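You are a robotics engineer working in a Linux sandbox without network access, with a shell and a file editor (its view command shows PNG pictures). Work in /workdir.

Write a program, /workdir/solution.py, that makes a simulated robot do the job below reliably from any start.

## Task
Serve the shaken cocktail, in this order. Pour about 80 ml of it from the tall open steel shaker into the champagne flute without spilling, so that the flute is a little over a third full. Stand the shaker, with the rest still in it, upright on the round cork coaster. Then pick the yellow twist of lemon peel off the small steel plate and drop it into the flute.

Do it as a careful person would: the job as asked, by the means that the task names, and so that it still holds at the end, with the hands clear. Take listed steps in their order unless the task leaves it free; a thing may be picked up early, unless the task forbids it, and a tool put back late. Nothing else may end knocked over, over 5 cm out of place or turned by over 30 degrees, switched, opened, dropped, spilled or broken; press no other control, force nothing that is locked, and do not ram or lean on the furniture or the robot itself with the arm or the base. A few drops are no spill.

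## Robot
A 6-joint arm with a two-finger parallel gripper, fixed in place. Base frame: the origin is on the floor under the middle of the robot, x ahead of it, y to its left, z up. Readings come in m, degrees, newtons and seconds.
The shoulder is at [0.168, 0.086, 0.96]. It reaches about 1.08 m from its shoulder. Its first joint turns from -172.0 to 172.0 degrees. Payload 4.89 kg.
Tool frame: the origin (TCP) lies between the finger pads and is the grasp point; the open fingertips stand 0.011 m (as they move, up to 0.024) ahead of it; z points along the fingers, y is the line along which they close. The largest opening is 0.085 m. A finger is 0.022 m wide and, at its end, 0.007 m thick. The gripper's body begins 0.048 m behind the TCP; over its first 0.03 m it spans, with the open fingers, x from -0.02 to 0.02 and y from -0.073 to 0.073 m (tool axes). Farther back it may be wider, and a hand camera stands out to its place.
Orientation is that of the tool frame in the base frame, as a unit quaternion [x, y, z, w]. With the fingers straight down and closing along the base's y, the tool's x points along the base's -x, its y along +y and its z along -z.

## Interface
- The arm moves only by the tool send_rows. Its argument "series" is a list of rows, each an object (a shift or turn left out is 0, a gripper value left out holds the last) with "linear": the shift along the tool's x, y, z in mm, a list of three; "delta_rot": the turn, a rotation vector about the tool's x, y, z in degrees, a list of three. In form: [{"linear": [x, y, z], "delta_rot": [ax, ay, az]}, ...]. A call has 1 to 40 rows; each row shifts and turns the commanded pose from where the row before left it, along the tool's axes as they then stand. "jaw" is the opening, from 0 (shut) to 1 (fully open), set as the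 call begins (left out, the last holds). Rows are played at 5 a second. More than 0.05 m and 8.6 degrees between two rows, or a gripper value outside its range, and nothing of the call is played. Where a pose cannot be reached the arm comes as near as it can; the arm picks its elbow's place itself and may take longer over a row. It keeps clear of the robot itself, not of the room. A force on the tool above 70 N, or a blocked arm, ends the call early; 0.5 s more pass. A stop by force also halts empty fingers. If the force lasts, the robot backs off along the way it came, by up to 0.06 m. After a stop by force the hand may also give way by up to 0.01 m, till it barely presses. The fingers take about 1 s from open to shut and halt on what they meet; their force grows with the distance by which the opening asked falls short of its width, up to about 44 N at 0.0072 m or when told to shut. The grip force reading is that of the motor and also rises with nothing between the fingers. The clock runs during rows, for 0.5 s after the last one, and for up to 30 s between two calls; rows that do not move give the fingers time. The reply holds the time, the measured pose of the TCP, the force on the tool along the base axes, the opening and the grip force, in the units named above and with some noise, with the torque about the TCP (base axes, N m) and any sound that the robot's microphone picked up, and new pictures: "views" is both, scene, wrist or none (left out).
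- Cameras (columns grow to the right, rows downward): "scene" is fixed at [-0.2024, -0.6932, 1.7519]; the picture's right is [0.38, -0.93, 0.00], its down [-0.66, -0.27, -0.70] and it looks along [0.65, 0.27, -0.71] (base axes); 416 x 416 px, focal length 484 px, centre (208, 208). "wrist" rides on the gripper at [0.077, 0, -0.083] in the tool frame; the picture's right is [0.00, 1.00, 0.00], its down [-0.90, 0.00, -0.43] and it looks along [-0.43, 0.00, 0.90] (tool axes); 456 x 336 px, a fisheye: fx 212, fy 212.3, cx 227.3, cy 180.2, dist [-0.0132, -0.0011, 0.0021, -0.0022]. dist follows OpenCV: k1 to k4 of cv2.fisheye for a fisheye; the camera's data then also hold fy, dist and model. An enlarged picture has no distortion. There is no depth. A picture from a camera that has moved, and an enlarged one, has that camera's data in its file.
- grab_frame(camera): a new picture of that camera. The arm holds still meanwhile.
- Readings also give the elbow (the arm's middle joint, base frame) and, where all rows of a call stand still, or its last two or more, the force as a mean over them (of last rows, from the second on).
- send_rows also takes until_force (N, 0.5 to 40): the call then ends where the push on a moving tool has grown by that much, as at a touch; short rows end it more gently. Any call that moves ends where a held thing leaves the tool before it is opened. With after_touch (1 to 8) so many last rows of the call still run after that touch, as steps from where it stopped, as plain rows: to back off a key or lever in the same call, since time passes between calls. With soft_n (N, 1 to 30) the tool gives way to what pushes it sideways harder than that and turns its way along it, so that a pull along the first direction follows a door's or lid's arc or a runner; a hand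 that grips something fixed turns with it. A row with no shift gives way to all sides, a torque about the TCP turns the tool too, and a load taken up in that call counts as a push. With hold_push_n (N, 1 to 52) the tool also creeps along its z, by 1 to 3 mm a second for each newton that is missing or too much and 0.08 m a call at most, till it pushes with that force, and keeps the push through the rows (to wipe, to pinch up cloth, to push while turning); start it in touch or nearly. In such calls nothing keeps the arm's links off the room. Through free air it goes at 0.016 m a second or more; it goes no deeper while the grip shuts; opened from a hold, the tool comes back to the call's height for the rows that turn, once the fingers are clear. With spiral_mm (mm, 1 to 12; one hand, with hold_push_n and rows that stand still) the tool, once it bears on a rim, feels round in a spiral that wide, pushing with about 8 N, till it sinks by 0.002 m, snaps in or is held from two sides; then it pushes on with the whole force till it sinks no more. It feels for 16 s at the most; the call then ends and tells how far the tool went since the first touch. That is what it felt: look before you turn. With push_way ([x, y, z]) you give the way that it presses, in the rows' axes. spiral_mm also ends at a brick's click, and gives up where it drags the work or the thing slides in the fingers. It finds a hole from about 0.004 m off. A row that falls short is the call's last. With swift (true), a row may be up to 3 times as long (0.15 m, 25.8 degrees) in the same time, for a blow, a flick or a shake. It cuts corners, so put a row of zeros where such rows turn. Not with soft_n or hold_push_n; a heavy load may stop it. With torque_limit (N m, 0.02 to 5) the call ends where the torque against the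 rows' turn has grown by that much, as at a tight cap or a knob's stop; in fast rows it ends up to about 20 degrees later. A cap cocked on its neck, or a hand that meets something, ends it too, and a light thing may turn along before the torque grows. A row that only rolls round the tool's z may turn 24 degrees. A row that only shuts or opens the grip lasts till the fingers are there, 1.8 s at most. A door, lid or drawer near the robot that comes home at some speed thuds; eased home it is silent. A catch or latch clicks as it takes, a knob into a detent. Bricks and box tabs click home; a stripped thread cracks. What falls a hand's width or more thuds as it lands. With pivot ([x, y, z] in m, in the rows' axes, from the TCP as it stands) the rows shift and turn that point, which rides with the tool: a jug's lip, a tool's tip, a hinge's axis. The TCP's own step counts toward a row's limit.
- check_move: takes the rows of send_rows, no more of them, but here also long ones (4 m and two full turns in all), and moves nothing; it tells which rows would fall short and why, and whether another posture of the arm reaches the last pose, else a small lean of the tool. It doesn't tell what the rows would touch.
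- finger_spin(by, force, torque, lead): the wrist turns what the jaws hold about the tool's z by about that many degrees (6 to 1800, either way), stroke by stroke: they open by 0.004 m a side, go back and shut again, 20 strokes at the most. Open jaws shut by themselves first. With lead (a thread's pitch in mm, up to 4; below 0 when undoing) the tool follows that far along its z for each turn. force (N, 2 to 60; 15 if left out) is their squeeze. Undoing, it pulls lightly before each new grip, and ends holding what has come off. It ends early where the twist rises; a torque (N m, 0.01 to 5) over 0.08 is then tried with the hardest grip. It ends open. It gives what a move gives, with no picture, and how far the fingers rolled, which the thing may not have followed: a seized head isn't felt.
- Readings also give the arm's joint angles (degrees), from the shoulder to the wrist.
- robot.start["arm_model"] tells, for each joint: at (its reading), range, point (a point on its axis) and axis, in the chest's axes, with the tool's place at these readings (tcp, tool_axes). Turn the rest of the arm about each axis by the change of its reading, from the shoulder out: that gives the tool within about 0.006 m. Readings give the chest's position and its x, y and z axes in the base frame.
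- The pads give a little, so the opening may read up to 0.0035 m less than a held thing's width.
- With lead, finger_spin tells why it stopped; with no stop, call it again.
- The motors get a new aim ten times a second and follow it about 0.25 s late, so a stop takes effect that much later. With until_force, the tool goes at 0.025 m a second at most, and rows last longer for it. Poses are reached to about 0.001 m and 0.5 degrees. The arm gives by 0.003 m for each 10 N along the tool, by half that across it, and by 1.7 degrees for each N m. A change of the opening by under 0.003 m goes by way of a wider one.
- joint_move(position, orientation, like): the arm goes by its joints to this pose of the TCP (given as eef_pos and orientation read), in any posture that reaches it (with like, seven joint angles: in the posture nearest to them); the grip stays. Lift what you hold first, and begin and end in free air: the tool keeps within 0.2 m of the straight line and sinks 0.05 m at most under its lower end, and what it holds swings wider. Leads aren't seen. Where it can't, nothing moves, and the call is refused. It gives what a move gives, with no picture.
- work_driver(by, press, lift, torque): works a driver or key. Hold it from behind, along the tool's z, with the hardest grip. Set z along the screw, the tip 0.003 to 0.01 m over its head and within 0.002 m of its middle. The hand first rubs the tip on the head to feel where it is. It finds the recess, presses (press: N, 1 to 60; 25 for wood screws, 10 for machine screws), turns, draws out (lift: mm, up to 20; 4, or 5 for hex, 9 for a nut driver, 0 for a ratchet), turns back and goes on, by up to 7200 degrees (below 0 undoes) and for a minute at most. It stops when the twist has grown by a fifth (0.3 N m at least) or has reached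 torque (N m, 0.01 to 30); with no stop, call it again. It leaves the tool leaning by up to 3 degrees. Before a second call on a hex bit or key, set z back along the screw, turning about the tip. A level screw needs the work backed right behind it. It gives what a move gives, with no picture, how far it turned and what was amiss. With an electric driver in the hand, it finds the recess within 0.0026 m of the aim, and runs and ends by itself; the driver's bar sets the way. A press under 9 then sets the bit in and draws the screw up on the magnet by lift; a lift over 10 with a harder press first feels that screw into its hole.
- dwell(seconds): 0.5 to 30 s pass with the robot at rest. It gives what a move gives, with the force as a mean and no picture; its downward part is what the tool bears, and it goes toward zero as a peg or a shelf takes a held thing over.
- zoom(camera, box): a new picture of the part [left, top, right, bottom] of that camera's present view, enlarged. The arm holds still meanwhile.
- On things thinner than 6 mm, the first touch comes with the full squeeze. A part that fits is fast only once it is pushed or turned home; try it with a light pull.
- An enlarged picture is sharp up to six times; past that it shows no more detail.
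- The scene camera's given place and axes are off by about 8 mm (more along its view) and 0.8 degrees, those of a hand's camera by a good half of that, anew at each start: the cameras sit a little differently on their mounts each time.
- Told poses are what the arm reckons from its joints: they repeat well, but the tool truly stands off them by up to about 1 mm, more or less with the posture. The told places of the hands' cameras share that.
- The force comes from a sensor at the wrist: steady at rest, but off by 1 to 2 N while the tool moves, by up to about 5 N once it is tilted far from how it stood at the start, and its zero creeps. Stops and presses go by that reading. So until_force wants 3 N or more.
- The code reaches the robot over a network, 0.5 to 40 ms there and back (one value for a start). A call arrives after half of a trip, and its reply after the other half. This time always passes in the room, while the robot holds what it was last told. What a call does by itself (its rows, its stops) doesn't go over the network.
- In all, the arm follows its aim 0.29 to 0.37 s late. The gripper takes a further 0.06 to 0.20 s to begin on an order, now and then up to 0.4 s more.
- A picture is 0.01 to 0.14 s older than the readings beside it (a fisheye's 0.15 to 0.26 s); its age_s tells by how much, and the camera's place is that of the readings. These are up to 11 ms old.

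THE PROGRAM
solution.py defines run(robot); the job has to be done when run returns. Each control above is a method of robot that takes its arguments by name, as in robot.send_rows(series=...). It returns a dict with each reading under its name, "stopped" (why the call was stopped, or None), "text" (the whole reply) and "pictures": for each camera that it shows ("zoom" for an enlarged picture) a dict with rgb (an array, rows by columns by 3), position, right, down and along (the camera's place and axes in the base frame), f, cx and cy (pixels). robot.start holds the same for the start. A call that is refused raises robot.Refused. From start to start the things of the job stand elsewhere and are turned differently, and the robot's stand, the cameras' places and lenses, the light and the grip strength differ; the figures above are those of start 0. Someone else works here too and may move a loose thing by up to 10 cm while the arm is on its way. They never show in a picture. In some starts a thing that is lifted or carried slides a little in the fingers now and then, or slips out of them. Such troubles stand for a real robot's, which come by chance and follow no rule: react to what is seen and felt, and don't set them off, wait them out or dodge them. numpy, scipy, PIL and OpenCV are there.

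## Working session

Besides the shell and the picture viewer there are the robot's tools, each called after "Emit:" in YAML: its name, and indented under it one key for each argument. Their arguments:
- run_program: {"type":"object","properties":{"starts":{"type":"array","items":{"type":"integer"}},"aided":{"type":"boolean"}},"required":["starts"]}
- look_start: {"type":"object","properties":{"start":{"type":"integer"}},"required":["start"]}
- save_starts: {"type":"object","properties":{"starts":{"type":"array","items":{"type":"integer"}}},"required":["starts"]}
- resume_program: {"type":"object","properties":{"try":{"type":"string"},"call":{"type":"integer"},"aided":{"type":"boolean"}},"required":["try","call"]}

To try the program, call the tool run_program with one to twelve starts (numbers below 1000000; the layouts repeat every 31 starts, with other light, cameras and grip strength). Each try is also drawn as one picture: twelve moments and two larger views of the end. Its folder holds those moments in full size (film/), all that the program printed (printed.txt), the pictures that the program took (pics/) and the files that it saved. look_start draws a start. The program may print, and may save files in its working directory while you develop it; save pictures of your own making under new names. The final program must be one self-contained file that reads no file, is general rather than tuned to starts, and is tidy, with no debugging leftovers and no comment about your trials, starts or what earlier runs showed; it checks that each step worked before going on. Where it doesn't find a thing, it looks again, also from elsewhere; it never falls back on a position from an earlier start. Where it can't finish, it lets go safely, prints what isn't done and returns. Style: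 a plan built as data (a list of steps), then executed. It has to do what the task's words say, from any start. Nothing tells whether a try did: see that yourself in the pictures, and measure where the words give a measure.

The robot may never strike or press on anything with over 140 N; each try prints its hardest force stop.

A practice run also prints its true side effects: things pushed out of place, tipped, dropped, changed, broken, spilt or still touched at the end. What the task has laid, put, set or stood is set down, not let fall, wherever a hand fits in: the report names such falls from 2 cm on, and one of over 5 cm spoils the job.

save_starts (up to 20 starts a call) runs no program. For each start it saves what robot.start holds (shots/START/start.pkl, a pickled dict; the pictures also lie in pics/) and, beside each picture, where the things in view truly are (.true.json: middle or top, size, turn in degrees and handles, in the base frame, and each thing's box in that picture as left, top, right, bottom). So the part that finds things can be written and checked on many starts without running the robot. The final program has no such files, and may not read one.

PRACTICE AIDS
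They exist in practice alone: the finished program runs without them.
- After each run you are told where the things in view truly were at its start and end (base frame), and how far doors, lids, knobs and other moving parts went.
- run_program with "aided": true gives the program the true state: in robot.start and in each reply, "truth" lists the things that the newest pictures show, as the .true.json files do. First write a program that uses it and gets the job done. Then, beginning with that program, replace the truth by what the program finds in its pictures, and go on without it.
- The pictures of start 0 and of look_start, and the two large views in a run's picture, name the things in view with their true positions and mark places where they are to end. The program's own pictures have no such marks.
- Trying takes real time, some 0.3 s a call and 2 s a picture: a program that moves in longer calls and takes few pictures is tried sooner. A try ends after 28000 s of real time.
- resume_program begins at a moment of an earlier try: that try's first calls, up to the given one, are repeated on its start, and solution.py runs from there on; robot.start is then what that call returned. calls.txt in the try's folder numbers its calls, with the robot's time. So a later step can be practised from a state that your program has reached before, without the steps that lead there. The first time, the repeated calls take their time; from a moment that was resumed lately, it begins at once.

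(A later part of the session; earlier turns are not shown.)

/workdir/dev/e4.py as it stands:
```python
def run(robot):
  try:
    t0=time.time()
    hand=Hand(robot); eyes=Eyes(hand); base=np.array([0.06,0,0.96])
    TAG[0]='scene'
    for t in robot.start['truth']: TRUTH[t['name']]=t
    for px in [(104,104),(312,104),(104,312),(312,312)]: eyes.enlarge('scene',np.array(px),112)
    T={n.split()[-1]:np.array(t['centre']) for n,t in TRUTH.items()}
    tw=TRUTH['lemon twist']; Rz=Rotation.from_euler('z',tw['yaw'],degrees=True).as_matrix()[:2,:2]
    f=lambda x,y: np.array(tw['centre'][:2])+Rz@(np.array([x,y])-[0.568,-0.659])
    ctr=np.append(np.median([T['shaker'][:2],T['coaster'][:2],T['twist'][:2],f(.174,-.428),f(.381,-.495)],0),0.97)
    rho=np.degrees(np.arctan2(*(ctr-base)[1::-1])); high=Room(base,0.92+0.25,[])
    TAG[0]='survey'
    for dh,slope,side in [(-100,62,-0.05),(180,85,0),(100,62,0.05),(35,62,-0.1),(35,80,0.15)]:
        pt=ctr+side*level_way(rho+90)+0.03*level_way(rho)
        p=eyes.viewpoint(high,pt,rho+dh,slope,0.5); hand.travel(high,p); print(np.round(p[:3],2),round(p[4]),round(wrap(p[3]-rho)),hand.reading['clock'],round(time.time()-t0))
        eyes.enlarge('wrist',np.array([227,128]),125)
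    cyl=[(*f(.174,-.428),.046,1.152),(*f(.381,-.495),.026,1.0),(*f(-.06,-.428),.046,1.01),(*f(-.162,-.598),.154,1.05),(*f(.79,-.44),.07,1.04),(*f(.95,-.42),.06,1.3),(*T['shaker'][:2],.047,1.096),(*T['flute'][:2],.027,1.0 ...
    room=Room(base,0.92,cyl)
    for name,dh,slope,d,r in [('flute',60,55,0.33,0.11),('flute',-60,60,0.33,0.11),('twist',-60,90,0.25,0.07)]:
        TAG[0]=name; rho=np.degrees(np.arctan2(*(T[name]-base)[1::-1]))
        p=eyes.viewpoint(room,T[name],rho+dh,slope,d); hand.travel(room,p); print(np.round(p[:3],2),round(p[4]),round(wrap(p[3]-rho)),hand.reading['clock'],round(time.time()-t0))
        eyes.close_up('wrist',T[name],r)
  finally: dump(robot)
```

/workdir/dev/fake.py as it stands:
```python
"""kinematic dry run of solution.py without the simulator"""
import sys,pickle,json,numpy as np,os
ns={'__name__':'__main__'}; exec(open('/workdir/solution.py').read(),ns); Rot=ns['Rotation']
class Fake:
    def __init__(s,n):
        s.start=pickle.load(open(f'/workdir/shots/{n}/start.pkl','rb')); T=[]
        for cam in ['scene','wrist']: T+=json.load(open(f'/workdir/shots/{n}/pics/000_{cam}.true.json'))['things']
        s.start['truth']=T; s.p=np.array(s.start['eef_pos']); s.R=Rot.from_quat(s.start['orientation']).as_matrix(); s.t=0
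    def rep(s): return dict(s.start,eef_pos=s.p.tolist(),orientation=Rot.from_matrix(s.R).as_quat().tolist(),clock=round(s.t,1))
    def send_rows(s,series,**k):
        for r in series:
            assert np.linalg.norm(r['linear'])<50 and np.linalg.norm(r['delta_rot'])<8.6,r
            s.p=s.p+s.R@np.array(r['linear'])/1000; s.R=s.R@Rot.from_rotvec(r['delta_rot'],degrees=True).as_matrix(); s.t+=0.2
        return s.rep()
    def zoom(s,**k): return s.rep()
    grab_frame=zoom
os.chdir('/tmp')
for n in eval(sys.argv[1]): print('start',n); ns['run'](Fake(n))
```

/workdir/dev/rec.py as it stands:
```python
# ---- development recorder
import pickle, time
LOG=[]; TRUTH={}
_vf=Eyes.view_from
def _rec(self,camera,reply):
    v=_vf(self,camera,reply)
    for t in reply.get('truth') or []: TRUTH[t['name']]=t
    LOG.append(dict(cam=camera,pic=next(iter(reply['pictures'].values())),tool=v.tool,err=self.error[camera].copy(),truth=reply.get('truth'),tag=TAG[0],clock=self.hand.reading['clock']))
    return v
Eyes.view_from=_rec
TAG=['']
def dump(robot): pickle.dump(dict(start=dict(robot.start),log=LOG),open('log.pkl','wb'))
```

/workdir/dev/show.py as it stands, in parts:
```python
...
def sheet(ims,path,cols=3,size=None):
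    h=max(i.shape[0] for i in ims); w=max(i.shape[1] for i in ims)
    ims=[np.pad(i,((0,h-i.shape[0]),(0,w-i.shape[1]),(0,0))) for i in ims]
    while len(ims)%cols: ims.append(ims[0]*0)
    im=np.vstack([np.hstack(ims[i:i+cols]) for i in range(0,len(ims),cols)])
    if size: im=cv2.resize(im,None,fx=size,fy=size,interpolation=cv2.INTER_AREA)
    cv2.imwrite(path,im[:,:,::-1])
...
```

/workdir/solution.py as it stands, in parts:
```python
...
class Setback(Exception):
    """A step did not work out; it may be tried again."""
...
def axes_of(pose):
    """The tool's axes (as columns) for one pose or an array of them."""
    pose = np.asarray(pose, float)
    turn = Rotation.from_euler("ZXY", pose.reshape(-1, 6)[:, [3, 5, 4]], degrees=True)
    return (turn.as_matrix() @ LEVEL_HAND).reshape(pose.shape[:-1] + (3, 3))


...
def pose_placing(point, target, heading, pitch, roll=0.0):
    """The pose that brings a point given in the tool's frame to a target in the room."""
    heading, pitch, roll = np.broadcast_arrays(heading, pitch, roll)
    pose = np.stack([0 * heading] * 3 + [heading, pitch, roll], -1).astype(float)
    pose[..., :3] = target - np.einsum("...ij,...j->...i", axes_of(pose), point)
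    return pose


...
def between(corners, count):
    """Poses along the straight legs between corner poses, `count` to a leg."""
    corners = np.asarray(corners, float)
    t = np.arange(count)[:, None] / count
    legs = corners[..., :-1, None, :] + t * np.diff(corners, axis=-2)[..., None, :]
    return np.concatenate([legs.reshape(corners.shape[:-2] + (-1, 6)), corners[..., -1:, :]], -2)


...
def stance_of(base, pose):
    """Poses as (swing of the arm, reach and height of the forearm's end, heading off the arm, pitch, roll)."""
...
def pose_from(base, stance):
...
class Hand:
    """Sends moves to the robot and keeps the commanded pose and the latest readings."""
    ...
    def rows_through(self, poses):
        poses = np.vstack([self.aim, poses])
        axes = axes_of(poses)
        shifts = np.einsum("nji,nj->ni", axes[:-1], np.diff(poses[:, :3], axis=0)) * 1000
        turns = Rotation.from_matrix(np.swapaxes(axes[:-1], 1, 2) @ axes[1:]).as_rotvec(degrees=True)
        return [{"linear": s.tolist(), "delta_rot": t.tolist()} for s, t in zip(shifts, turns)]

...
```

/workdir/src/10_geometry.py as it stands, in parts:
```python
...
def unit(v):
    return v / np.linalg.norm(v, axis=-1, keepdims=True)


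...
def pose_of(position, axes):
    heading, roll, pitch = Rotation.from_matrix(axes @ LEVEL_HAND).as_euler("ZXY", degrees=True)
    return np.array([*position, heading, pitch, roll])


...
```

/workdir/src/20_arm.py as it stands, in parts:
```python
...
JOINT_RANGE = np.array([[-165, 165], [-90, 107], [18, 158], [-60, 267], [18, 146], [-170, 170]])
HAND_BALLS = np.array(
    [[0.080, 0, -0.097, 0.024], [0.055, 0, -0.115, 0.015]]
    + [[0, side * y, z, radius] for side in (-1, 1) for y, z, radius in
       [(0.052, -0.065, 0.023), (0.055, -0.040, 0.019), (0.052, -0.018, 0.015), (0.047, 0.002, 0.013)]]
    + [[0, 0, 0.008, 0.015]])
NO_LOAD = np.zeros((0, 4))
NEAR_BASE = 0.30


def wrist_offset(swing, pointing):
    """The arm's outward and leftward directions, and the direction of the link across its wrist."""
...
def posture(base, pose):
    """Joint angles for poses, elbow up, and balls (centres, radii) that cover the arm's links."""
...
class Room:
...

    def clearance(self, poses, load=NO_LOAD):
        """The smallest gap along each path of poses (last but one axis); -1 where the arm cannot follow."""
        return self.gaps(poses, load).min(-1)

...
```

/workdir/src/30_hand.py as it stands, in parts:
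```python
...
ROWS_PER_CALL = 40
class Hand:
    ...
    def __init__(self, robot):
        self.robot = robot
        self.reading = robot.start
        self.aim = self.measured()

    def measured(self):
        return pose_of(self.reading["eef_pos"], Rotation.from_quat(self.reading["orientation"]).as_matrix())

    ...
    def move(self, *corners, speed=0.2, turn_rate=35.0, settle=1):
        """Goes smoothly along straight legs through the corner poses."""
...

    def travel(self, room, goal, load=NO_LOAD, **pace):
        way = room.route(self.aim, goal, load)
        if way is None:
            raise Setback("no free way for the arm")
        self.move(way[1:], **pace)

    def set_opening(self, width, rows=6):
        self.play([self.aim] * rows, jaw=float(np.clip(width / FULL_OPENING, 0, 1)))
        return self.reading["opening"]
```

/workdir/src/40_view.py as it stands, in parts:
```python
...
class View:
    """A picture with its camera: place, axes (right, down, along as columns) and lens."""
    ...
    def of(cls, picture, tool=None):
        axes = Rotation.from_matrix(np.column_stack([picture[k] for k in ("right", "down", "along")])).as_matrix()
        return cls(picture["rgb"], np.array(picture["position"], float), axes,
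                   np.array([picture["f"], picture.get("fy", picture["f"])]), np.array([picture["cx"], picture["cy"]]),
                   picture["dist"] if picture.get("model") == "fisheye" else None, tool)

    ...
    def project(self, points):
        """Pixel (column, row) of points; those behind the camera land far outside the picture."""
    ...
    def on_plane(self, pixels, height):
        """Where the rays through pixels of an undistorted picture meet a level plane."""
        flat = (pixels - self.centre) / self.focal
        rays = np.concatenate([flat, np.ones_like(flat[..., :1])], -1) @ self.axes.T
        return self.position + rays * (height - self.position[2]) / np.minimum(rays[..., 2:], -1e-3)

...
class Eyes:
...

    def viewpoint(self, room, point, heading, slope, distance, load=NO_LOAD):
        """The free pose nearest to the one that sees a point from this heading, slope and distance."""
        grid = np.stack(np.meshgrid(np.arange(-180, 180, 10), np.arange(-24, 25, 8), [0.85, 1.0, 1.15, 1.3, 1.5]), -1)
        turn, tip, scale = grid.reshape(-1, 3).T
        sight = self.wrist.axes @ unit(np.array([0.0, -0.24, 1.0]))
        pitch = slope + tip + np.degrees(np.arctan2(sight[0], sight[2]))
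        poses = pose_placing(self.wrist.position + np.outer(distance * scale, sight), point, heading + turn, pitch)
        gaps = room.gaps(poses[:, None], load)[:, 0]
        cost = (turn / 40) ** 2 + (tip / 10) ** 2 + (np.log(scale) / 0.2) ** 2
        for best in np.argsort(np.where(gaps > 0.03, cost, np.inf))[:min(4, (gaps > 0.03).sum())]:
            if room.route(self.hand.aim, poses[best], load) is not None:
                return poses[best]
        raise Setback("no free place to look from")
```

Emit:
run_program:
  starts: [1,2,7,10,14,15,17,22]
  aided: true

```text
start 1: the program crashed; ended at 15 s after 11 calls; force stops 0; side effects: none; picture: runs/010_start1/film.png
truly, at the start (base frame, m): cocktail shaker middle [0.151, -0.561, 1.008], turned -169.0 degrees; champagne flute middle [0.295, -0.56, 0.991], turned -4.0 degrees; coaster middle [0.553, -0.408, 0.923], turned 81.0 degrees; lemon twist middle [0.568, -0.609, 0.927], turned 0.0 degrees
truly, at the end (base frame, m): cocktail shaker middle [0.151, -0.561, 1.008], turned -169.0 degrees; champagne flute middle [0.295, -0.56, 0.991], turned -4.0 degrees; coaster middle [0.553, -0.408, 0.923], turned 81.0 degrees; lemon twist middle [0.568, -0.609, 0.927], turned 0.0 degrees; Ivystill gin bottle middle [0.174, -0.378, 1.036], turned 6.0 degrees; jigger middle [0.381, -0.445, 0.958], turned 0.0 degrees; strainer lid middle [-0.06, -0.378, 0.958], turned 0.0 degrees
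[ 0.55 -0.36  1.3 ] 50 -90 3.5 10
[ 0.42 -0.5   1.3 ] 81 -180 8.1 19
[ 0.22 -0.55  1.3 ] 50 80 12.9 31
Traceback (most recent call last):
  File "solution.py", line 403, in run
    p=eyes.viewpoint(high,pt,rho+dh,slope,0.5); hand.travel(high,p); print(np.round(p[:3],2),round(p[4]),round(wrap(p[3]-rho)),hand.reading['clock'],round(time.time()-t0))
                                                ~~~~~~~~~~~^^^^^^^^
  File "solution.py", line 258, in travel
    self.move(way[1:], **pace)
    ~~~~~~~~~^^^^^^^^^^^^^^^^^
  File "solution.py", line 252, in move
    raise Setback("the arm fell short of its pose")
<run_path>.Setback: the arm fell short of its pose

start 2: the program crashed; ended at 14 s after 11 calls; force stops 0; side effects: none; picture: runs/010_start2/film.png
truly, at the start (base frame, m): cocktail shaker middle [0.241, -0.465, 1.008], turned 96.0 degrees; champagne flute middle [0.265, -0.59, 0.991], turned -131.0 degrees; coaster middle [0.428, -0.464, 0.923], turned -6.0 degrees; lemon twist middle [0.518, -0.659, 0.927], turned 0.0 degrees; jigger middle [0.331, -0.495, 0.958], turned 0.0 degrees
truly, at the end (base frame, m): cocktail shaker middle [0.241, -0.465, 1.008], turned 96.0 degrees; champagne flute middle [0.265, -0.59, 0.991], turned -131.0 degrees; coaster middle [0.428, -0.464, 0.923], turned -6.0 degrees; lemon twist middle [0.518, -0.659, 0.927], turned 0.0 degrees; Ivystill gin bottle middle [0.124, -0.428, 1.036], turned 6.0 degrees; jigger middle [0.331, -0.495, 0.958], turned 0.0 degrees; shaker cap middle [-0.11, -0.428, 0.988], turned 0.0 degrees; strainer lid middle [-0.11, -0.428, 0.958], turned 0.0 degrees
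[ 0.51 -0.4   1.3 ] 50 -90 3.3 7
[ 0.37 -0.53  1.3 ] 81 -180 7.7 13
[ 0.18 -0.59  1.3 ] 50 90 12.1 19
Traceback (most recent call last):
  File "solution.py", line 403, in run
    p=eyes.viewpoint(high,pt,rho+dh,slope,0.5); hand.travel(high,p); print(np.round(p[:3],2),round(p[4]),round(wrap(p[3]-rho)),hand.reading['clock'],round(time.time()-t0))
                                                ~~~~~~~~~~~^^^^^^^^
  File "solution.py", line 258, in travel
    self.move(way[1:], **pace)
    ~~~~~~~~~^^^^^^^^^^^^^^^^^
  File "solution.py", line 252, in move
    raise Setback("the arm fell short of its pose")
<run_path>.Setback: the arm fell short of its pose

start 7: the program crashed; ended at 16 s after 11 calls; force stops 0; side effects: none; picture: runs/010_start7/film.png
truly, at the start (base frame, m): cocktail shaker middle [0.557, -0.334, 1.008], turned 10.0 degrees; champagne flute middle [0.44, -0.267, 0.991], turned 5.0 degrees; coaster middle [0.612, -0.049, 0.923], turned 122.0 degrees; lemon twist middle [0.761, -0.1, 0.927], turned 45.0 degrees; jigger middle [0.513, -0.116, 0.958], turned 45.0 degrees; Ivystill gin bottle middle [0.319, -0.215, 1.036], turned 51.0 degrees
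truly, at the end (base frame, m): cocktail shaker middle [0.557, -0.334, 1.008], turned 10.0 degrees; champagne flute middle [0.44, -0.267, 0.991], turned 5.0 degrees; coaster middle [0.612, -0.049, 0.923], turned 122.0 degrees; lemon twist middle [0.761, -0.1, 0.927], turned 45.0 degrees; Ivystill gin bottle middle [0.319, -0.215, 1.036], turned 51.0 degrees; shaker cap middle [0.154, -0.38, 0.988], turned 45.0 degrees; strainer lid middle [0.154, -0.38, 0.958], turned 45.0 degrees; sugar syrup bottle middle [0.257, -0.552, 0.985], turned -30.0 degrees; jigger middle [0.513, -0.116, 0.958], turned 45.0 degrees
[0.63 0.06 1.3 ] 50 -90 4.3 12
[ 0.63 -0.13  1.3 ] 81 -180 8.8 21
[ 0.54 -0.31  1.3 ] 50 90 13.2 31
Traceback (most recent call last):
  File "solution.py", line 403, in run
    p=eyes.viewpoint(high,pt,rho+dh,slope,0.5); hand.travel(high,p); print(np.round(p[:3],2),round(p[4]),round(wrap(p[3]-rho)),hand.reading['clock'],round(time.time()-t0))
                                                ~~~~~~~~~~~^^^^^^^^
  File "solution.py", line 258, in travel
    self.move(way[1:], **pace)
    ~~~~~~~~~^^^^^^^^^^^^^^^^^
  File "solution.py", line 252, in move
    raise Setback("the arm fell short of its pose")
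<run_path>.Setback: the arm fell short of its pose

start 10: the program crashed; ended at 16 s after 11 calls; force stops 0; side effects: none; picture: runs/010_start10/film.png
truly, at the start (base frame, m): cocktail shaker middle [0.242, -0.55, 1.008], turned -95.0 degrees; champagne flute middle [0.289, -0.659, 0.991], turned -29.0 degrees; coaster middle [0.582, -0.444, 0.923], turned 145.0 degrees; lemon twist middle [0.568, -0.659, 0.927], turned 0.0 degrees; Ivystill gin bottle middle [0.174, -0.428, 1.036], turned 6.0 degrees; shaker cap middle [-0.06, -0.428, 0.988], turned 0.0 degrees; strainer lid middle [-0.06, -0.428, 0.958], turned 0.0 degrees; sugar syrup bottle middle [-0.109, -0.622, 0.985], turned -75.0 degrees; jigger middle [0.381, -0.495, 0.958], turned 0.0 degrees
truly, at the end (base frame, m): cocktail shaker middle [0.242, -0.55, 1.008], turned -95.0 degrees; champagne flute middle [0.289, -0.659, 0.991], turned -29.0 degrees; coaster middle [0.582, -0.444, 0.923], turned 145.0 degrees; lemon twist middle [0.568, -0.659, 0.927], turned 0.0 degrees; Ivystill gin bottle middle [0.174, -0.428, 1.036], turned 6.0 degrees; shaker cap middle [-0.06, -0.428, 0.988], turned 0.0 degrees; jigger middle [0.381, -0.495, 0.958], turned 0.0 degrees; strainer lid middle [-0.06, -0.428, 0.958], turned 0.0 degrees
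[ 0.53 -0.38  1.3 ] 50 -80 4.3 8
[ 0.39 -0.51  1.3 ] 89 -180 9.2 14
[ 0.22 -0.59  1.3 ] 50 80 14.1 20
Traceback (most recent call last):
  File "solution.py", line 403, in run
    p=eyes.viewpoint(high,pt,rho+dh,slope,0.5); hand.travel(high,p); print(np.round(p[:3],2),round(p[4]),round(wrap(p[3]-rho)),hand.reading['clock'],round(time.time()-t0))
                                                ~~~~~~~~~~~^^^^^^^^
  File "solution.py", line 258, in travel
    self.move(way[1:], **pace)
    ~~~~~~~~~^^^^^^^^^^^^^^^^^
  File "solution.py", line 252, in move
    raise Setback("the arm fell short of its pose")
<run_path>.Setback: the arm fell short of its pose

start 14: the program crashed; ended at 16 s after 11 calls; force stops 0; side effects: none; picture: runs/010_start14/film.png
truly, at the start (base frame, m): cocktail shaker middle [0.381, -0.682, 1.008], turned 104.0 degrees; champagne flute middle [0.233, -0.702, 0.991], turned 109.0 degrees; coaster middle [0.491, -0.511, 0.923], turned 132.0 degrees; lemon twist middle [0.518, -0.709, 0.927], turned 0.0 degrees
truly, at the end (base frame, m): cocktail shaker middle [0.381, -0.682, 1.008], turned 104.0 degrees; champagne flute middle [0.233, -0.702, 0.991], turned 109.0 degrees; coaster middle [0.491, -0.511, 0.923], turned 132.0 degrees; lemon twist middle [0.518, -0.709, 0.927], turned 0.0 degrees; Ivystill gin bottle middle [0.124, -0.478, 1.036], turned 6.0 degrees; jigger middle [0.331, -0.545, 0.958], turned 0.0 degrees; shaker cap middle [-0.11, -0.478, 0.988], turned 0.0 degrees; strainer lid middle [-0.11, -0.478, 0.958], turned 0.0 degrees
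[ 0.54 -0.44  1.3 ] 50 -80 3.8 12
[ 0.39 -0.57  1.3 ] 89 -180 8.8 21
[ 0.2  -0.59  1.3 ] 50 70 14.1 31
Traceback (most recent call last):
  File "solution.py", line 403, in run
    p=eyes.viewpoint(high,pt,rho+dh,slope,0.5); hand.travel(high,p); print(np.round(p[:3],2),round(p[4]),round(wrap(p[3]-rho)),hand.reading['clock'],round(time.time()-t0))
                                                ~~~~~~~~~~~^^^^^^^^
  File "solution.py", line 258, in travel
    self.move(way[1:], **pace)
    ~~~~~~~~~^^^^^^^^^^^^^^^^^
  File "solution.py", line 252, in move
    raise Setback("the arm fell short of its pose")
<run_path>.Setback: the arm fell short of its pose

start 15: the program crashed; ended at 14 s after 11 calls; force stops 0; side effects: none; picture: runs/010_start15/film.png
truly, at the start (base frame, m): cocktail shaker middle [0.199, -0.525, 1.008], turned 0.0 degrees; champagne flute middle [0.23, -0.659, 0.991], turned -158.0 degrees; coaster middle [0.488, -0.563, 0.923], turned 20.0 degrees; lemon twist middle [0.468, -0.709, 0.927], turned 0.0 degrees; Ivystill gin bottle middle [0.074, -0.478, 1.036], turned 6.0 degrees; shaker cap middle [-0.16, -0.478, 0.988], turned 0.0 degrees; strainer lid middle [-0.16, -0.478, 0.958], turned 0.0 degrees; jigger middle [0.281, -0.545, 0.958], turned 0.0 degrees; sugar syrup bottle middle [-0.209, -0.672, 0.985], turned -75.0 degrees
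truly, at the end (base frame, m): cocktail shaker middle [0.199, -0.525, 1.008], turned 0.0 degrees; champagne flute middle [0.23, -0.659, 0.991], turned -158.0 degrees; coaster middle [0.488, -0.563, 0.923], turned 20.0 degrees; lemon twist middle [0.468, -0.709, 0.927], turned 0.0 degrees; Ivystill gin bottle middle [0.074, -0.478, 1.036], turned 6.0 degrees; jigger middle [0.281, -0.545, 0.958], turned 0.0 degrees; shaker cap middle [-0.16, -0.478, 0.988], turned 0.0 degrees
[ 0.45 -0.46  1.3 ] 50 -80 3.9 11
[ 0.29 -0.57  1.3 ] 89 -180 8.7 19
[ 0.1 -0.6  1.3] 50 80 13.2 29
Traceback (most recent call last):
  File "solution.py", line 403, in run
    p=eyes.viewpoint(high,pt,rho+dh,slope,0.5); hand.travel(high,p); print(np.round(p[:3],2),round(p[4]),round(wrap(p[3]-rho)),hand.reading['clock'],round(time.time()-t0))
                                                ~~~~~~~~~~~^^^^^^^^
  File "solution.py", line 258, in travel
    self.move(way[1:], **pace)
    ~~~~~~~~~^^^^^^^^^^^^^^^^^
  File "solution.py", line 252, in move
    raise Setback("the arm fell short of its pose")
<run_path>.Setback: the arm fell short of its pose

start 17: the program crashed; ended at 1 s after 5 calls; force stops 0; side effects: none; picture: runs/010_start17/film.png
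truly, at the start (base frame, m): cocktail shaker middle [0.226, -0.552, 1.008], turned 105.0 degrees; champagne flute middle [0.362, -0.561, 0.991], turned -59.0 degrees; coaster middle [0.441, -0.427, 0.923], turned 20.0 degrees; lemon twist middle [0.518, -0.609, 0.927], turned 0.0 degrees; foil cork cage middle [-0.409, -0.474, 1.205], turned 0.0 degrees; sugar syrup bottle middle [-0.159, -0.572, 0.985], turned -75.0 degrees; ice cube middle [-0.242, -0.508, 0.99], turned -2.0 degrees; lemon juice bottle middle [-0.252, -0.608, 0.985], turned -5.0 degrees; ice cube middle [-0.284, -0.505, 0.989], turned 3.0 degrees; shaker cap middle [-0.11, -0.378, 0.988], turned 0.0 degrees; ice cube middle [-0.263, -0.521, 0.965], turned -1.0 degrees; ice cube middle [-0.246, -0.49, 0.966], turned 0.0 degrees; gallery tray middle [-0.212, -0.548, 0.963], turned 0.0 degrees; ice cup middle [-0.262, -0.5, 0.964], turned 0.0 degrees; ice cube middle [-0.278, -0.488, 0.966], turned 0.0 degrees
truly, at the end (base frame, m): cocktail shaker middle [0.226, -0.552, 1.008], turned 105.0 degrees; champagne flute middle [0.362, -0.561, 0.991], turned -59.0 degrees; coaster middle [0.441, -0.427, 0.923], turned 20.0 degrees; lemon twist middle [0.518, -0.609, 0.927], turned 0.0 degrees; foil cork cage middle [-0.409, -0.474, 1.205], turned 0.0 degrees; sugar syrup bottle middle [-0.159, -0.572, 0.985], turned -75.0 degrees; ice cube middle [-0.242, -0.508, 0.99], turned -2.0 degrees; lemon juice bottle middle [-0.252, -0.608, 0.985], turned -5.0 degrees; ice cube middle [-0.284, -0.505, 0.989], turned 3.0 degrees; shaker cap middle [-0.11, -0.378, 0.988], turned 0.0 degrees; ice cube middle [-0.263, -0.521, 0.965], turned -1.0 degrees; ice cube middle [-0.246, -0.49, 0.966], turned 0.0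 degrees; gallery tray middle [-0.212, -0.548, 0.963], turned 0.0 degrees; ice cup middle [-0.262, -0.5, 0.964], turned 0.0 degrees; ice cube middle [-0.278, -0.488, 0.966], turned 0.0 degrees
Traceback (most recent call last):
  File "solution.py", line 403, in run
    p=eyes.viewpoint(high,pt,rho+dh,slope,0.5); hand.travel(high,p); print(np.round(p[:3],2),round(p[4]),round(wrap(p[3]-rho)),hand.reading['clock'],round(time.time()-t0))
                                                ~~~~~~~~~~~^^^^^^^^
  File "solution.py", line 258, in travel
    self.move(way[1:], **pace)
    ~~~~~~~~~^^^^^^^^^^^^^^^^^
  File "solution.py", line 252, in move
    raise Setback("the arm fell short of its pose")
<run_path>.Setback: the arm fell short of its pose

start 22: the program crashed; ended at 14 s after 11 calls; force stops 0; side effects: none; picture: runs/010_start22/film.png
truly, at the start (base frame, m): cocktail shaker middle [0.186, -0.679, 1.008], turned -144.0 degrees; champagne flute middle [0.395, -0.665, 0.991], turned 165.0 degrees; coaster middle [0.448, -0.432, 0.923], turned 63.0 degrees; lemon twist middle [0.518, -0.659, 0.927], turned 0.0 degrees; Ivystill gin bottle middle [0.124, -0.428, 1.036], turned 6.0 degrees; jigger middle [0.331, -0.495, 0.958], turned 0.0 degrees; shaker cap middle [-0.11, -0.428, 0.988], turned 0.0 degrees; strainer lid middle [-0.11, -0.428, 0.958], turned 0.0 degrees
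truly, at the end (base frame, m): cocktail shaker middle [0.186, -0.679, 1.008], turned -144.0 degrees; champagne flute middle [0.395, -0.665, 0.991], turned 165.0 degrees; coaster middle [0.448, -0.432, 0.923], turned 63.0 degrees; lemon twist middle [0.518, -0.659, 0.927], turned 0.0 degrees; Ivystill gin bottle middle [0.124, -0.428, 1.036], turned 6.0 degrees; jigger middle [0.331, -0.495, 0.958], turned 0.0 degrees; shaker cap middle [-0.11, -0.428, 0.988], turned 0.0 degrees
[ 0.51 -0.43  1.3 ] 50 -90 3.7 7
[ 0.34 -0.56  1.3 ] 81 140 9.3 14
[ 0.16 -0.57  1.3 ] 50 80 13.0 19
Traceback (most recent call last):
  File "solution.py", line 403, in run
    p=eyes.viewpoint(high,pt,rho+dh,slope,0.5); hand.travel(high,p); print(np.round(p[:3],2),round(p[4]),round(wrap(p[3]-rho)),hand.reading['clock'],round(time.time()-t0))
                                                ~~~~~~~~~~~^^^^^^^^
  File "solution.py", line 258, in travel
    self.move(way[1:], **pace)
    ~~~~~~~~~^^^^^^^^^^^^^^^^^
  File "solution.py", line 252, in move
    raise Setback("the arm fell short of its pose")
<run_path>.Setback: the arm fell short of its pose
```

```bash
cd /workdir; cat > dev/e5.py <<'E'
import re
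def run(robot):
    hand=Hand(robot); base=np.array([0.06,0,0.96]); shown=0
    for far,high in [(0.25,0.46),(0.33,0.46),(0.45,0.46),(0.6,0.46),(0.33,0.6),(0.5,0.6),(0.33,0.2),(0.5,0.2),(0.7,0.2)]:
      line=f'{far} {high}: '
      for rel,pitch in ((100,50),(180,60),(270,60),(40,40),(180,120)):
        s0=stance_of(base,hand.aim); s1=np.array([-60,far,high,rel,pitch,0])
        st=np.vstack([np.linspace(s0,s1,7)[1:],[np.r_[w,s1[1:]] for w in np.linspace(-63,-162,34)]])
        P=pose_from(base,st); t=robot.check_move(series=hand.rows_through(P))['text']
        m=re.search(r'row (\d+): ([^;]*)',t)
        line+=f' | {st[int(m.group(1))-1,0]:.0f} {m.group(2)[-14:]}' if m else ' | ok'
      print(line)
E
cat src/[1-4]*.py dev/e5.py > solution.py
```

```text
(no output)
```

Emit:
run_program:
  starts: [0]

```text
start 0: the program ran to its end; ended at 1 s after 45 calls; force stops 0; side effects: none; picture: runs/011_start0/film.png
truly, at the start (base frame, m): cocktail shaker middle [0.233, -0.592, 1.008], turned -106.0 degrees; champagne flute middle [0.429, -0.678, 0.991], turned -103.0 degrees; coaster middle [0.531, -0.49, 0.923], turned 66.0 degrees; lemon twist middle [0.568, -0.659, 0.927], turned 0.0 degrees
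truly, at the end (base frame, m): cocktail shaker middle [0.233, -0.592, 1.008], turned -106.0 degrees; champagne flute middle [0.429, -0.678, 0.991], turned -103.0 degrees; coaster middle [0.531, -0.49, 0.923], turned 66.0 degrees; lemon twist middle [0.568, -0.659, 0.927], turned 0.0 degrees
0.25 0.46:  | -108 e robot's body | -108 e robot's body | -108 e robot's body | -108 e robot's body | -108 e robot's body
0.33 0.46:  | -114 e robot's body | -114 e robot's body | -114 e robot's body | -114 e robot's body | -114 e robot's body
0.45 0.46:  | -117 e robot's body | -117 e robot's body | -117 e robot's body | -117 e robot's body | -117 e robot's body
0.6 0.46:  | -114 e robot's body | -114 e robot's body | -114 e robot's body | -114 e robot's body | -114 e robot's body
0.33 0.6:  | -93 e robot's body | -93 e robot's body | -93 e robot's body | -93 e robot's body | -93 e robot's body
0.5 0.6:  | -111 e robot's body | -111 e robot's body | -111 e robot's body | -111 e robot's body | -111 e robot's body
0.33 0.2:  | -114 e robot's body | -114 e robot's body | -114 e robot's body | -114 e robot's body | -114 e robot's body
0.5 0.2:  | -111 e robot's body | -111 e robot's body | -111 e robot's body | -111 e robot's body | -111 e robot's body
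0.7 0.2:  | -126 e robot's body | -126 e robot's body | -126 e robot's body | -126 e robot's body | -126 e robot's body
```

```bash
cd /workdir; cat > dev/t2.py <<'E'
exec(open('src/10_geometry.py').read()); exec(open('src/40_view.py').read().split('class Eyes')[0])
import pickle,sys; sys.path.insert(0,'dev'); from show import sheet
V={s:View.of(pickle.load(open(f'shots/{s}/start.pkl','rb'))['pictures']['scene']) for s in range(31)}
def tri(obs):
    f=lambda X: np.concatenate([V[s].project(X)-np.array(u) for s,u in obs]); r=optimize.least_squares(f,[0,-0.1,0.9]); return r.x.round(3),np.abs(r.fun).max().round(1)
print(tri([(6,(77,224)),(23,(64,180)),(28,(82,211)),(14,(194,134)),(16,(268,150)),(12,(46,246))]))
def lines(obs,z):
    A=[];b=[]
    for s,u in obs:
        v=V[s]; fl=(np.array(u)-v.centre)/v.focal; d=v.axes@np.r_[fl,1]; n=unit(np.array([d[1],-d[0]])); A.append(n); b.append(n@v.position[:2])
    xy=np.linalg.lstsq(np.array(A),np.array(b),rcond=None)[0]; return xy
print(lines([(6,(8,50)),(23,(8,30)),(28,(38,20)),(14,(190,10)),(16,(284,10)),(4,(352,30))],0))
for s,us in [(1,[(105,290),(100,365),(5,300),(5,410)]),(25,[(118,240),(110,320),(5,190),(5,335)])]:
    print(s,V[s].position,[V[s].on_plane(np.array(u,float),z)[:2].round(2) for u in us for z in (1.6,)])
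ims=[]
for s in (1,25,4,17,14,28):
    im=V[s].rgb.copy()
    for z in np.arange(0.8,1.7,0.1): 
        u=V[s].project(np.array([-0.08,-0.16,z])).astype(int); cv2.circle(im,tuple(u.tolist()),2,(255,0,0),-1)
    ims.append(im)
sheet(ims,'v/s.png',3,0.8)
E
python3 dev/t2.py
```

```text
(array([-0.065, -0.189,  0.835]), np.float64(10.9))
[-0.0595898  -0.17136992]
1 [-0.2007 -0.3453  1.867 ] [array([-0.07, -0.29]), array([-0.11, -0.29]), array([-0.07, -0.24]), array([-0.13, -0.25])]
25 [-0.2731 -0.3025  1.8292] [array([-0.11, -0.3 ]), array([-0.16, -0.28]), array([-0.05, -0.23]), array([-0.15, -0.23])]
```

View /workdir/v/s.png

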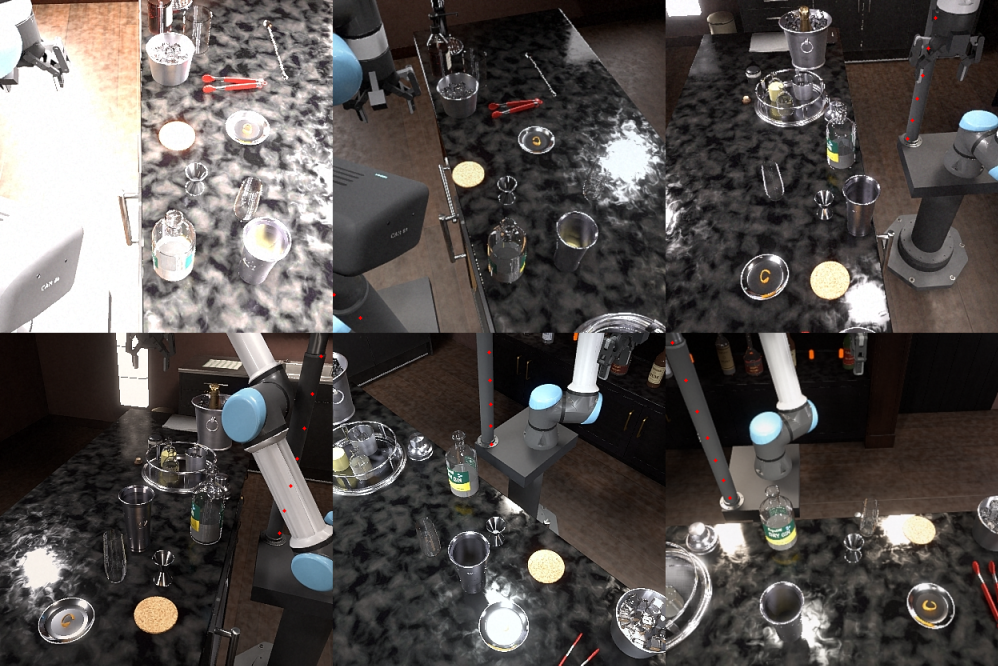

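```bash
cd /workdir; cat > dev/t2.py <<'E'
exec(open('src/10_geometry.py').read()); exec(open('src/20_arm.py').read())
import pickle
base=np.array([0.06,0,0.96])
D=[(0.25,0.46,-108),(0.33,0.46,-114),(0.45,0.46,-117),(0.6,0.46,-114),(0.33,0.6,-93),(0.5,0.6,-111),(0.33,0.2,-114),(0.5,0.2,-111),(0.7,0.2,-126)]
st=np.array([[w+3,f,h,180,60,0] for f,h,w in D],float); j,c,r=posture(base,pose_from(base,st))
def g(x,c=c):
    m=(np.hypot(c[...,0]-x[0],c[...,1]-x[1])-r-x[2]).min(-1); h=(np.linalg.norm(c-x[3:6],axis=-1)-r-x[6]).min(-1); return m,h
x0=np.array([-0.07,-0.18,0.03,-0.07,-0.2,1.63,0.1]); print(np.round(g(x0),3))
s=optimize.least_squares(lambda x: np.r_[np.minimum(*g(x)),0.15*(x-x0)],x0); print(s.x.round(3),np.round(g(s.x),3))
for n in (8,15,17):
    d=pickle.load(open(f'shots/{n}/start.pkl','rb')); p=pose_of(d['eef_pos'],Rotation.from_quat(d['orientation']).as_matrix()); jj,cc,_=posture(base,p); print(n,jj.round(),np.round(g(s.x,cc),3))
E
python3 dev/t2.py
```

```text
[[ 0.002 -0.008 -0.019 -0.02   0.063  0.001 -0.01   0.002  0.007]
 [ 0.074  0.082  0.091  0.151  0.039  0.071  0.177  0.133  0.233]]
[-0.094 -0.163  0.05  -0.056 -0.205  1.619  0.119] [[ 0.011 -0.001 -0.01  -0.011  0.068  0.004 -0.     0.007 -0.001]
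 [ 0.04   0.049  0.059  0.118  0.     0.039  0.147  0.1    0.203]]
8 [-109.   11.   59.   69.   90. -108.] [0.007 0.016]
15 [-106.   13.   50.   63.   90. -106.] [0.019 0.006]
17 [-115.   39.    1.   41.   90. -115.] [-0.012  0.076]
```

```bash
cd /workdir; python3 - <<'E'
s=open('src/20_arm.py').read()
s=s.replace('''NEAR_BASE = 0.30
''','''NEAR_BASE = 0.30
MAST, MAST_RADIUS = np.array([-0.145, -0.172]), 0.052            # the robot's camera mast, from its base
MAST_HEAD, MAST_HEAD_RADIUS = np.array([-0.116, -0.205, 0.66]), 0.13
''')
a=s.index('    def clearance')
s=s[:a]+'''    def margins(self, poses, load=NO_LOAD):
        """For each pose: the gap to the room, and the slack to the robot's own limits and body."""
        poses = np.asarray(poses, float)
        joints, centres, radii = posture(self.base, poses)
        balls = np.vstack([HAND_BALLS, load])
        hand = poses[..., None, :3] + balls[:, :3] @ np.swapaxes(axes_of(poses), -1, -2)
        own = np.linalg.norm(hand[..., :, None, :] - centres[..., None, 2:19:2, :], axis=-1)
        own = (own - balls[:, 3, None] - radii[2:19:2]).min((-1, -2)) - 0.02
        centres, radii = np.concatenate([centres, hand], -2), np.concatenate([radii, balls[:, 3]])
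        local = centres - self.base
        mast = np.minimum(np.linalg.norm(local[..., :2] - MAST, axis=-1) - MAST_RADIUS,
                          np.linalg.norm(local - MAST_HEAD, axis=-1) - MAST_HEAD_RADIUS)
        travel_left = np.minimum(joints - JOINT_RANGE[:, 0], JOINT_RANGE[:, 1] - joints).min(-1)
        slack = np.minimum.reduce([own, (mast - radii).min(-1), 0.002 * travel_left])
        slack[..., 1:][np.abs(np.diff(joints, axis=-2)).max(-1) > 90] = -1.0
        x, y, z = np.moveaxis(centres, -1, 0)
        gap = np.where(np.hypot(local[..., 0], local[..., 1]) > NEAR_BASE, z - self.surface, 1.0)
        for cx, cy, radius, top in self.cylinders:
            gap = np.minimum(gap, np.hypot(np.maximum(np.hypot(x - cx, y - cy) - radius, 0), np.maximum(z - top, 0)))
        return (gap - radii).min(-1), slack

    def clearance(self, paths, load=NO_LOAD):
        """The smallest gap along each path of poses; -1 where the arm cannot follow it."""
        gap, slack = self.margins(paths, load)
        return np.where(slack > 0, gap, -1.0).min(-1)

    def route(self, start, goal, load, random):
        """The poses of a short way with room to spare from start to goal, or None."""
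        count = 100
        end_gaps, end_slacks = self.margins([[start], [goal]], load)
        best, lowest = None, np.inf
        for spread in (0.0, 0.5, 1.0, 1.0, 1.5, 1.5):
            corners = np.tile(np.array([start, start, start, goal, goal], float), (count, 1, 1))
            ceiling = max(start[2], goal[2]) + random.uniform(-0.05, 0.2, count)
            for i in (1, 3):
                corners[:, i, 2] = np.maximum(corners[:, i, 2], ceiling * (random.random(count) < 0.7))
                corners[:, i, :3] += spread * random.normal(0, 0.02, (count, 3))
            stances = stance_of(self.base, corners)
            stances[:, 2] = (stances[:, 1] + stances[:, 3]) / 2
            stances[:, 2, :4] += spread * random.normal(0, [8, 0.07, 0.06, 20], (count, 4))
            if not len(load):
                stances[:, 2, 4] += (90 - stances[:, 2, 4]) * random.uniform(0, 1.5 * min(spread, 1), count)
            stances[:, 1:4, 1] = np.minimum(stances[:, 1:4, 1], np.sqrt(np.maximum(0.8 ** 2 - stances[:, 1:4, 2] ** 2, 0)))
            poses = pose_from(self.base, between(stances, 14))
            gaps, slacks = self.margins(poses, load)
            steps = np.linalg.norm(np.diff(poses, axis=1, prepend=poses[:, :1]) * [1, 1, 1, 0.003, 0.003, 0.003], axis=-1)
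            gone = np.cumsum(steps, axis=1)
            eased = 0.1 * np.maximum(np.stack([gone, gone[:, -1:] - gone], -1) - 0.05, 0) - 0.003
            fine = ((gaps >= np.minimum((end_gaps[:, 0] + eased).min(-1), 0.015))
                    & (slacks >= np.minimum((end_slacks[:, 0] + eased).min(-1), 0.0))).all(1)
            cost = np.where(fine, (steps * (1 + 60 * np.exp(-gaps / 0.015))).sum(1), np.inf)
            if cost.min() < lowest:
                best, lowest, gap = poses[cost.argmin()], cost.min(), gaps[cost.argmin()].min()
            if best is not None and gap > min(0.04, end_gaps.min() - 0.005):
                break
        return best


'''
open('src/20_arm.py','w').write(s)
s=open('src/30_hand.py').read()
a=s.index('    def travel'); b=s.index('    def set_opening')
s=s[:a]+'''    def can_follow(self, poses):
        """Asks the robot whether it reaches all of a way."""
        kept = np.unique(np.linspace(0, len(poses) - 1, ROWS_PER_CALL).round().astype(int))
        return "fall short" not in self.robot.check_move(series=self.rows_through(poses[kept]))["text"]

    def find_way(self, room, goal, load=NO_LOAD, then=()):
        """A free way to the goal from which the arm can also go on through the poses `then`, or None."""
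        for _ in range(2):
            way = room.route(self.aim, goal, load, self.random)
            if way is None or self.can_follow(np.vstack([way[1:], *then])):
                return way
        return None

    def travel(self, room, goals, load=NO_LOAD, onward=lambda goal: (), **pace):
        """Goes to the first of the goals that has a free way, and gives its number."""
        for number, goal in enumerate(goals[:8]):
            way = self.find_way(room, goal, load, onward(goal))
            if way is not None:
                self.move(way[1:], **pace)
                return number
        raise Setback("no free way for the arm")

'''+s[b:]
s=s.replace("        self.aim = self.measured()\n\n    def measured","        self.aim = self.measured()\n        self.random = np.random.default_rng(0)\n\n    def measured")
open('src/30_hand.py','w').write(s)
s=open('src/40_view.py').read()
a=s.index('    def viewpoint')
s=s[:a]+'''    def go_and_face(self, room, point, heading, slope, distance):
        """Moves to the free pose nearest to the one that sees a point from this heading, slope and distance."""
        grid = np.stack(np.meshgrid(np.arange(-180, 180, 10), np.arange(-24, 25, 8), [0.85, 1.0, 1.15, 1.3, 1.5]), -1)
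        turn, tip, scale = grid.reshape(-1, 3).T
        sight = self.wrist.axes @ unit(np.array([0.0, -0.24, 1.0]))
        pitch = slope + tip + np.degrees(np.arctan2(sight[0], sight[2]))
        poses = pose_placing(self.wrist.position + np.outer(distance * scale, sight), point, heading + turn, pitch)
        free = room.clearance(poses[:, None]) > 0.03
        cost = (turn / 40) ** 2 + (tip / 10) ** 2 + (np.log(scale) / 0.2) ** 2
        self.hand.travel(room, poses[free][np.argsort(cost[free])][::3])


'''
open('src/40_view.py','w').write(s)
s=open('dev/e4.py').read()
s=s.replace("p=eyes.viewpoint(high,pt,rho+dh,slope,0.5); hand.travel(high,p);","eyes.go_and_face(high,pt,rho+dh,slope,0.5); p=hand.aim;").replace("p=eyes.viewpoint(room,T[name],rho+dh,slope,d); hand.travel(room,p);","eyes.go_and_face(room,T[name],rho+dh,slope,d); p=hand.aim;")
s=s.replace("round(time.time()-t0))","round(time.time()-t0),end='|')").replace("  finally:","  except Setback as e: print('SETBACK',e)\n  finally:").replace("(35,62,-0.1)","(35,62,-0.02)").replace("print(np.round(p[:3],2),","print(")
open('dev/e4.py','w').write(s)
s=open('dev/fake.py').read()
s=s.replace("    grab_frame=zoom","    grab_frame=zoom\n    def check_move(s,**k): return {'text':'ok'}").replace("print('start',n)","print('\\nstart',n,end=' ')")
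open('dev/fake.py','w').write(s)
E
cat src/[1-4]*.py dev/rec.py dev/e4.py > solution.py; python3 dev/fake.py "range(31)" > /tmp/o.txt; grep -c SETBACK /tmp/o.txt; sed -n '2p;19p' /tmp/o.txt
```

```text
0
start 0 50 -80 2.6 0|89 -180 6.6 0|50 80 10.6 0|50 5 13.8 1|68 35 16.0 1|43 60 18.8 1|48 -60 28.2 1|78 -60 30.0 1|
start 17 50 -90 6.8 0|81 -180 10.4 1|50 90 14.0 1|58 5 17.4 2|68 35 19.4 2|43 90 22.4 2|48 -60 30.6 2|78 -60 32.4 2|
```

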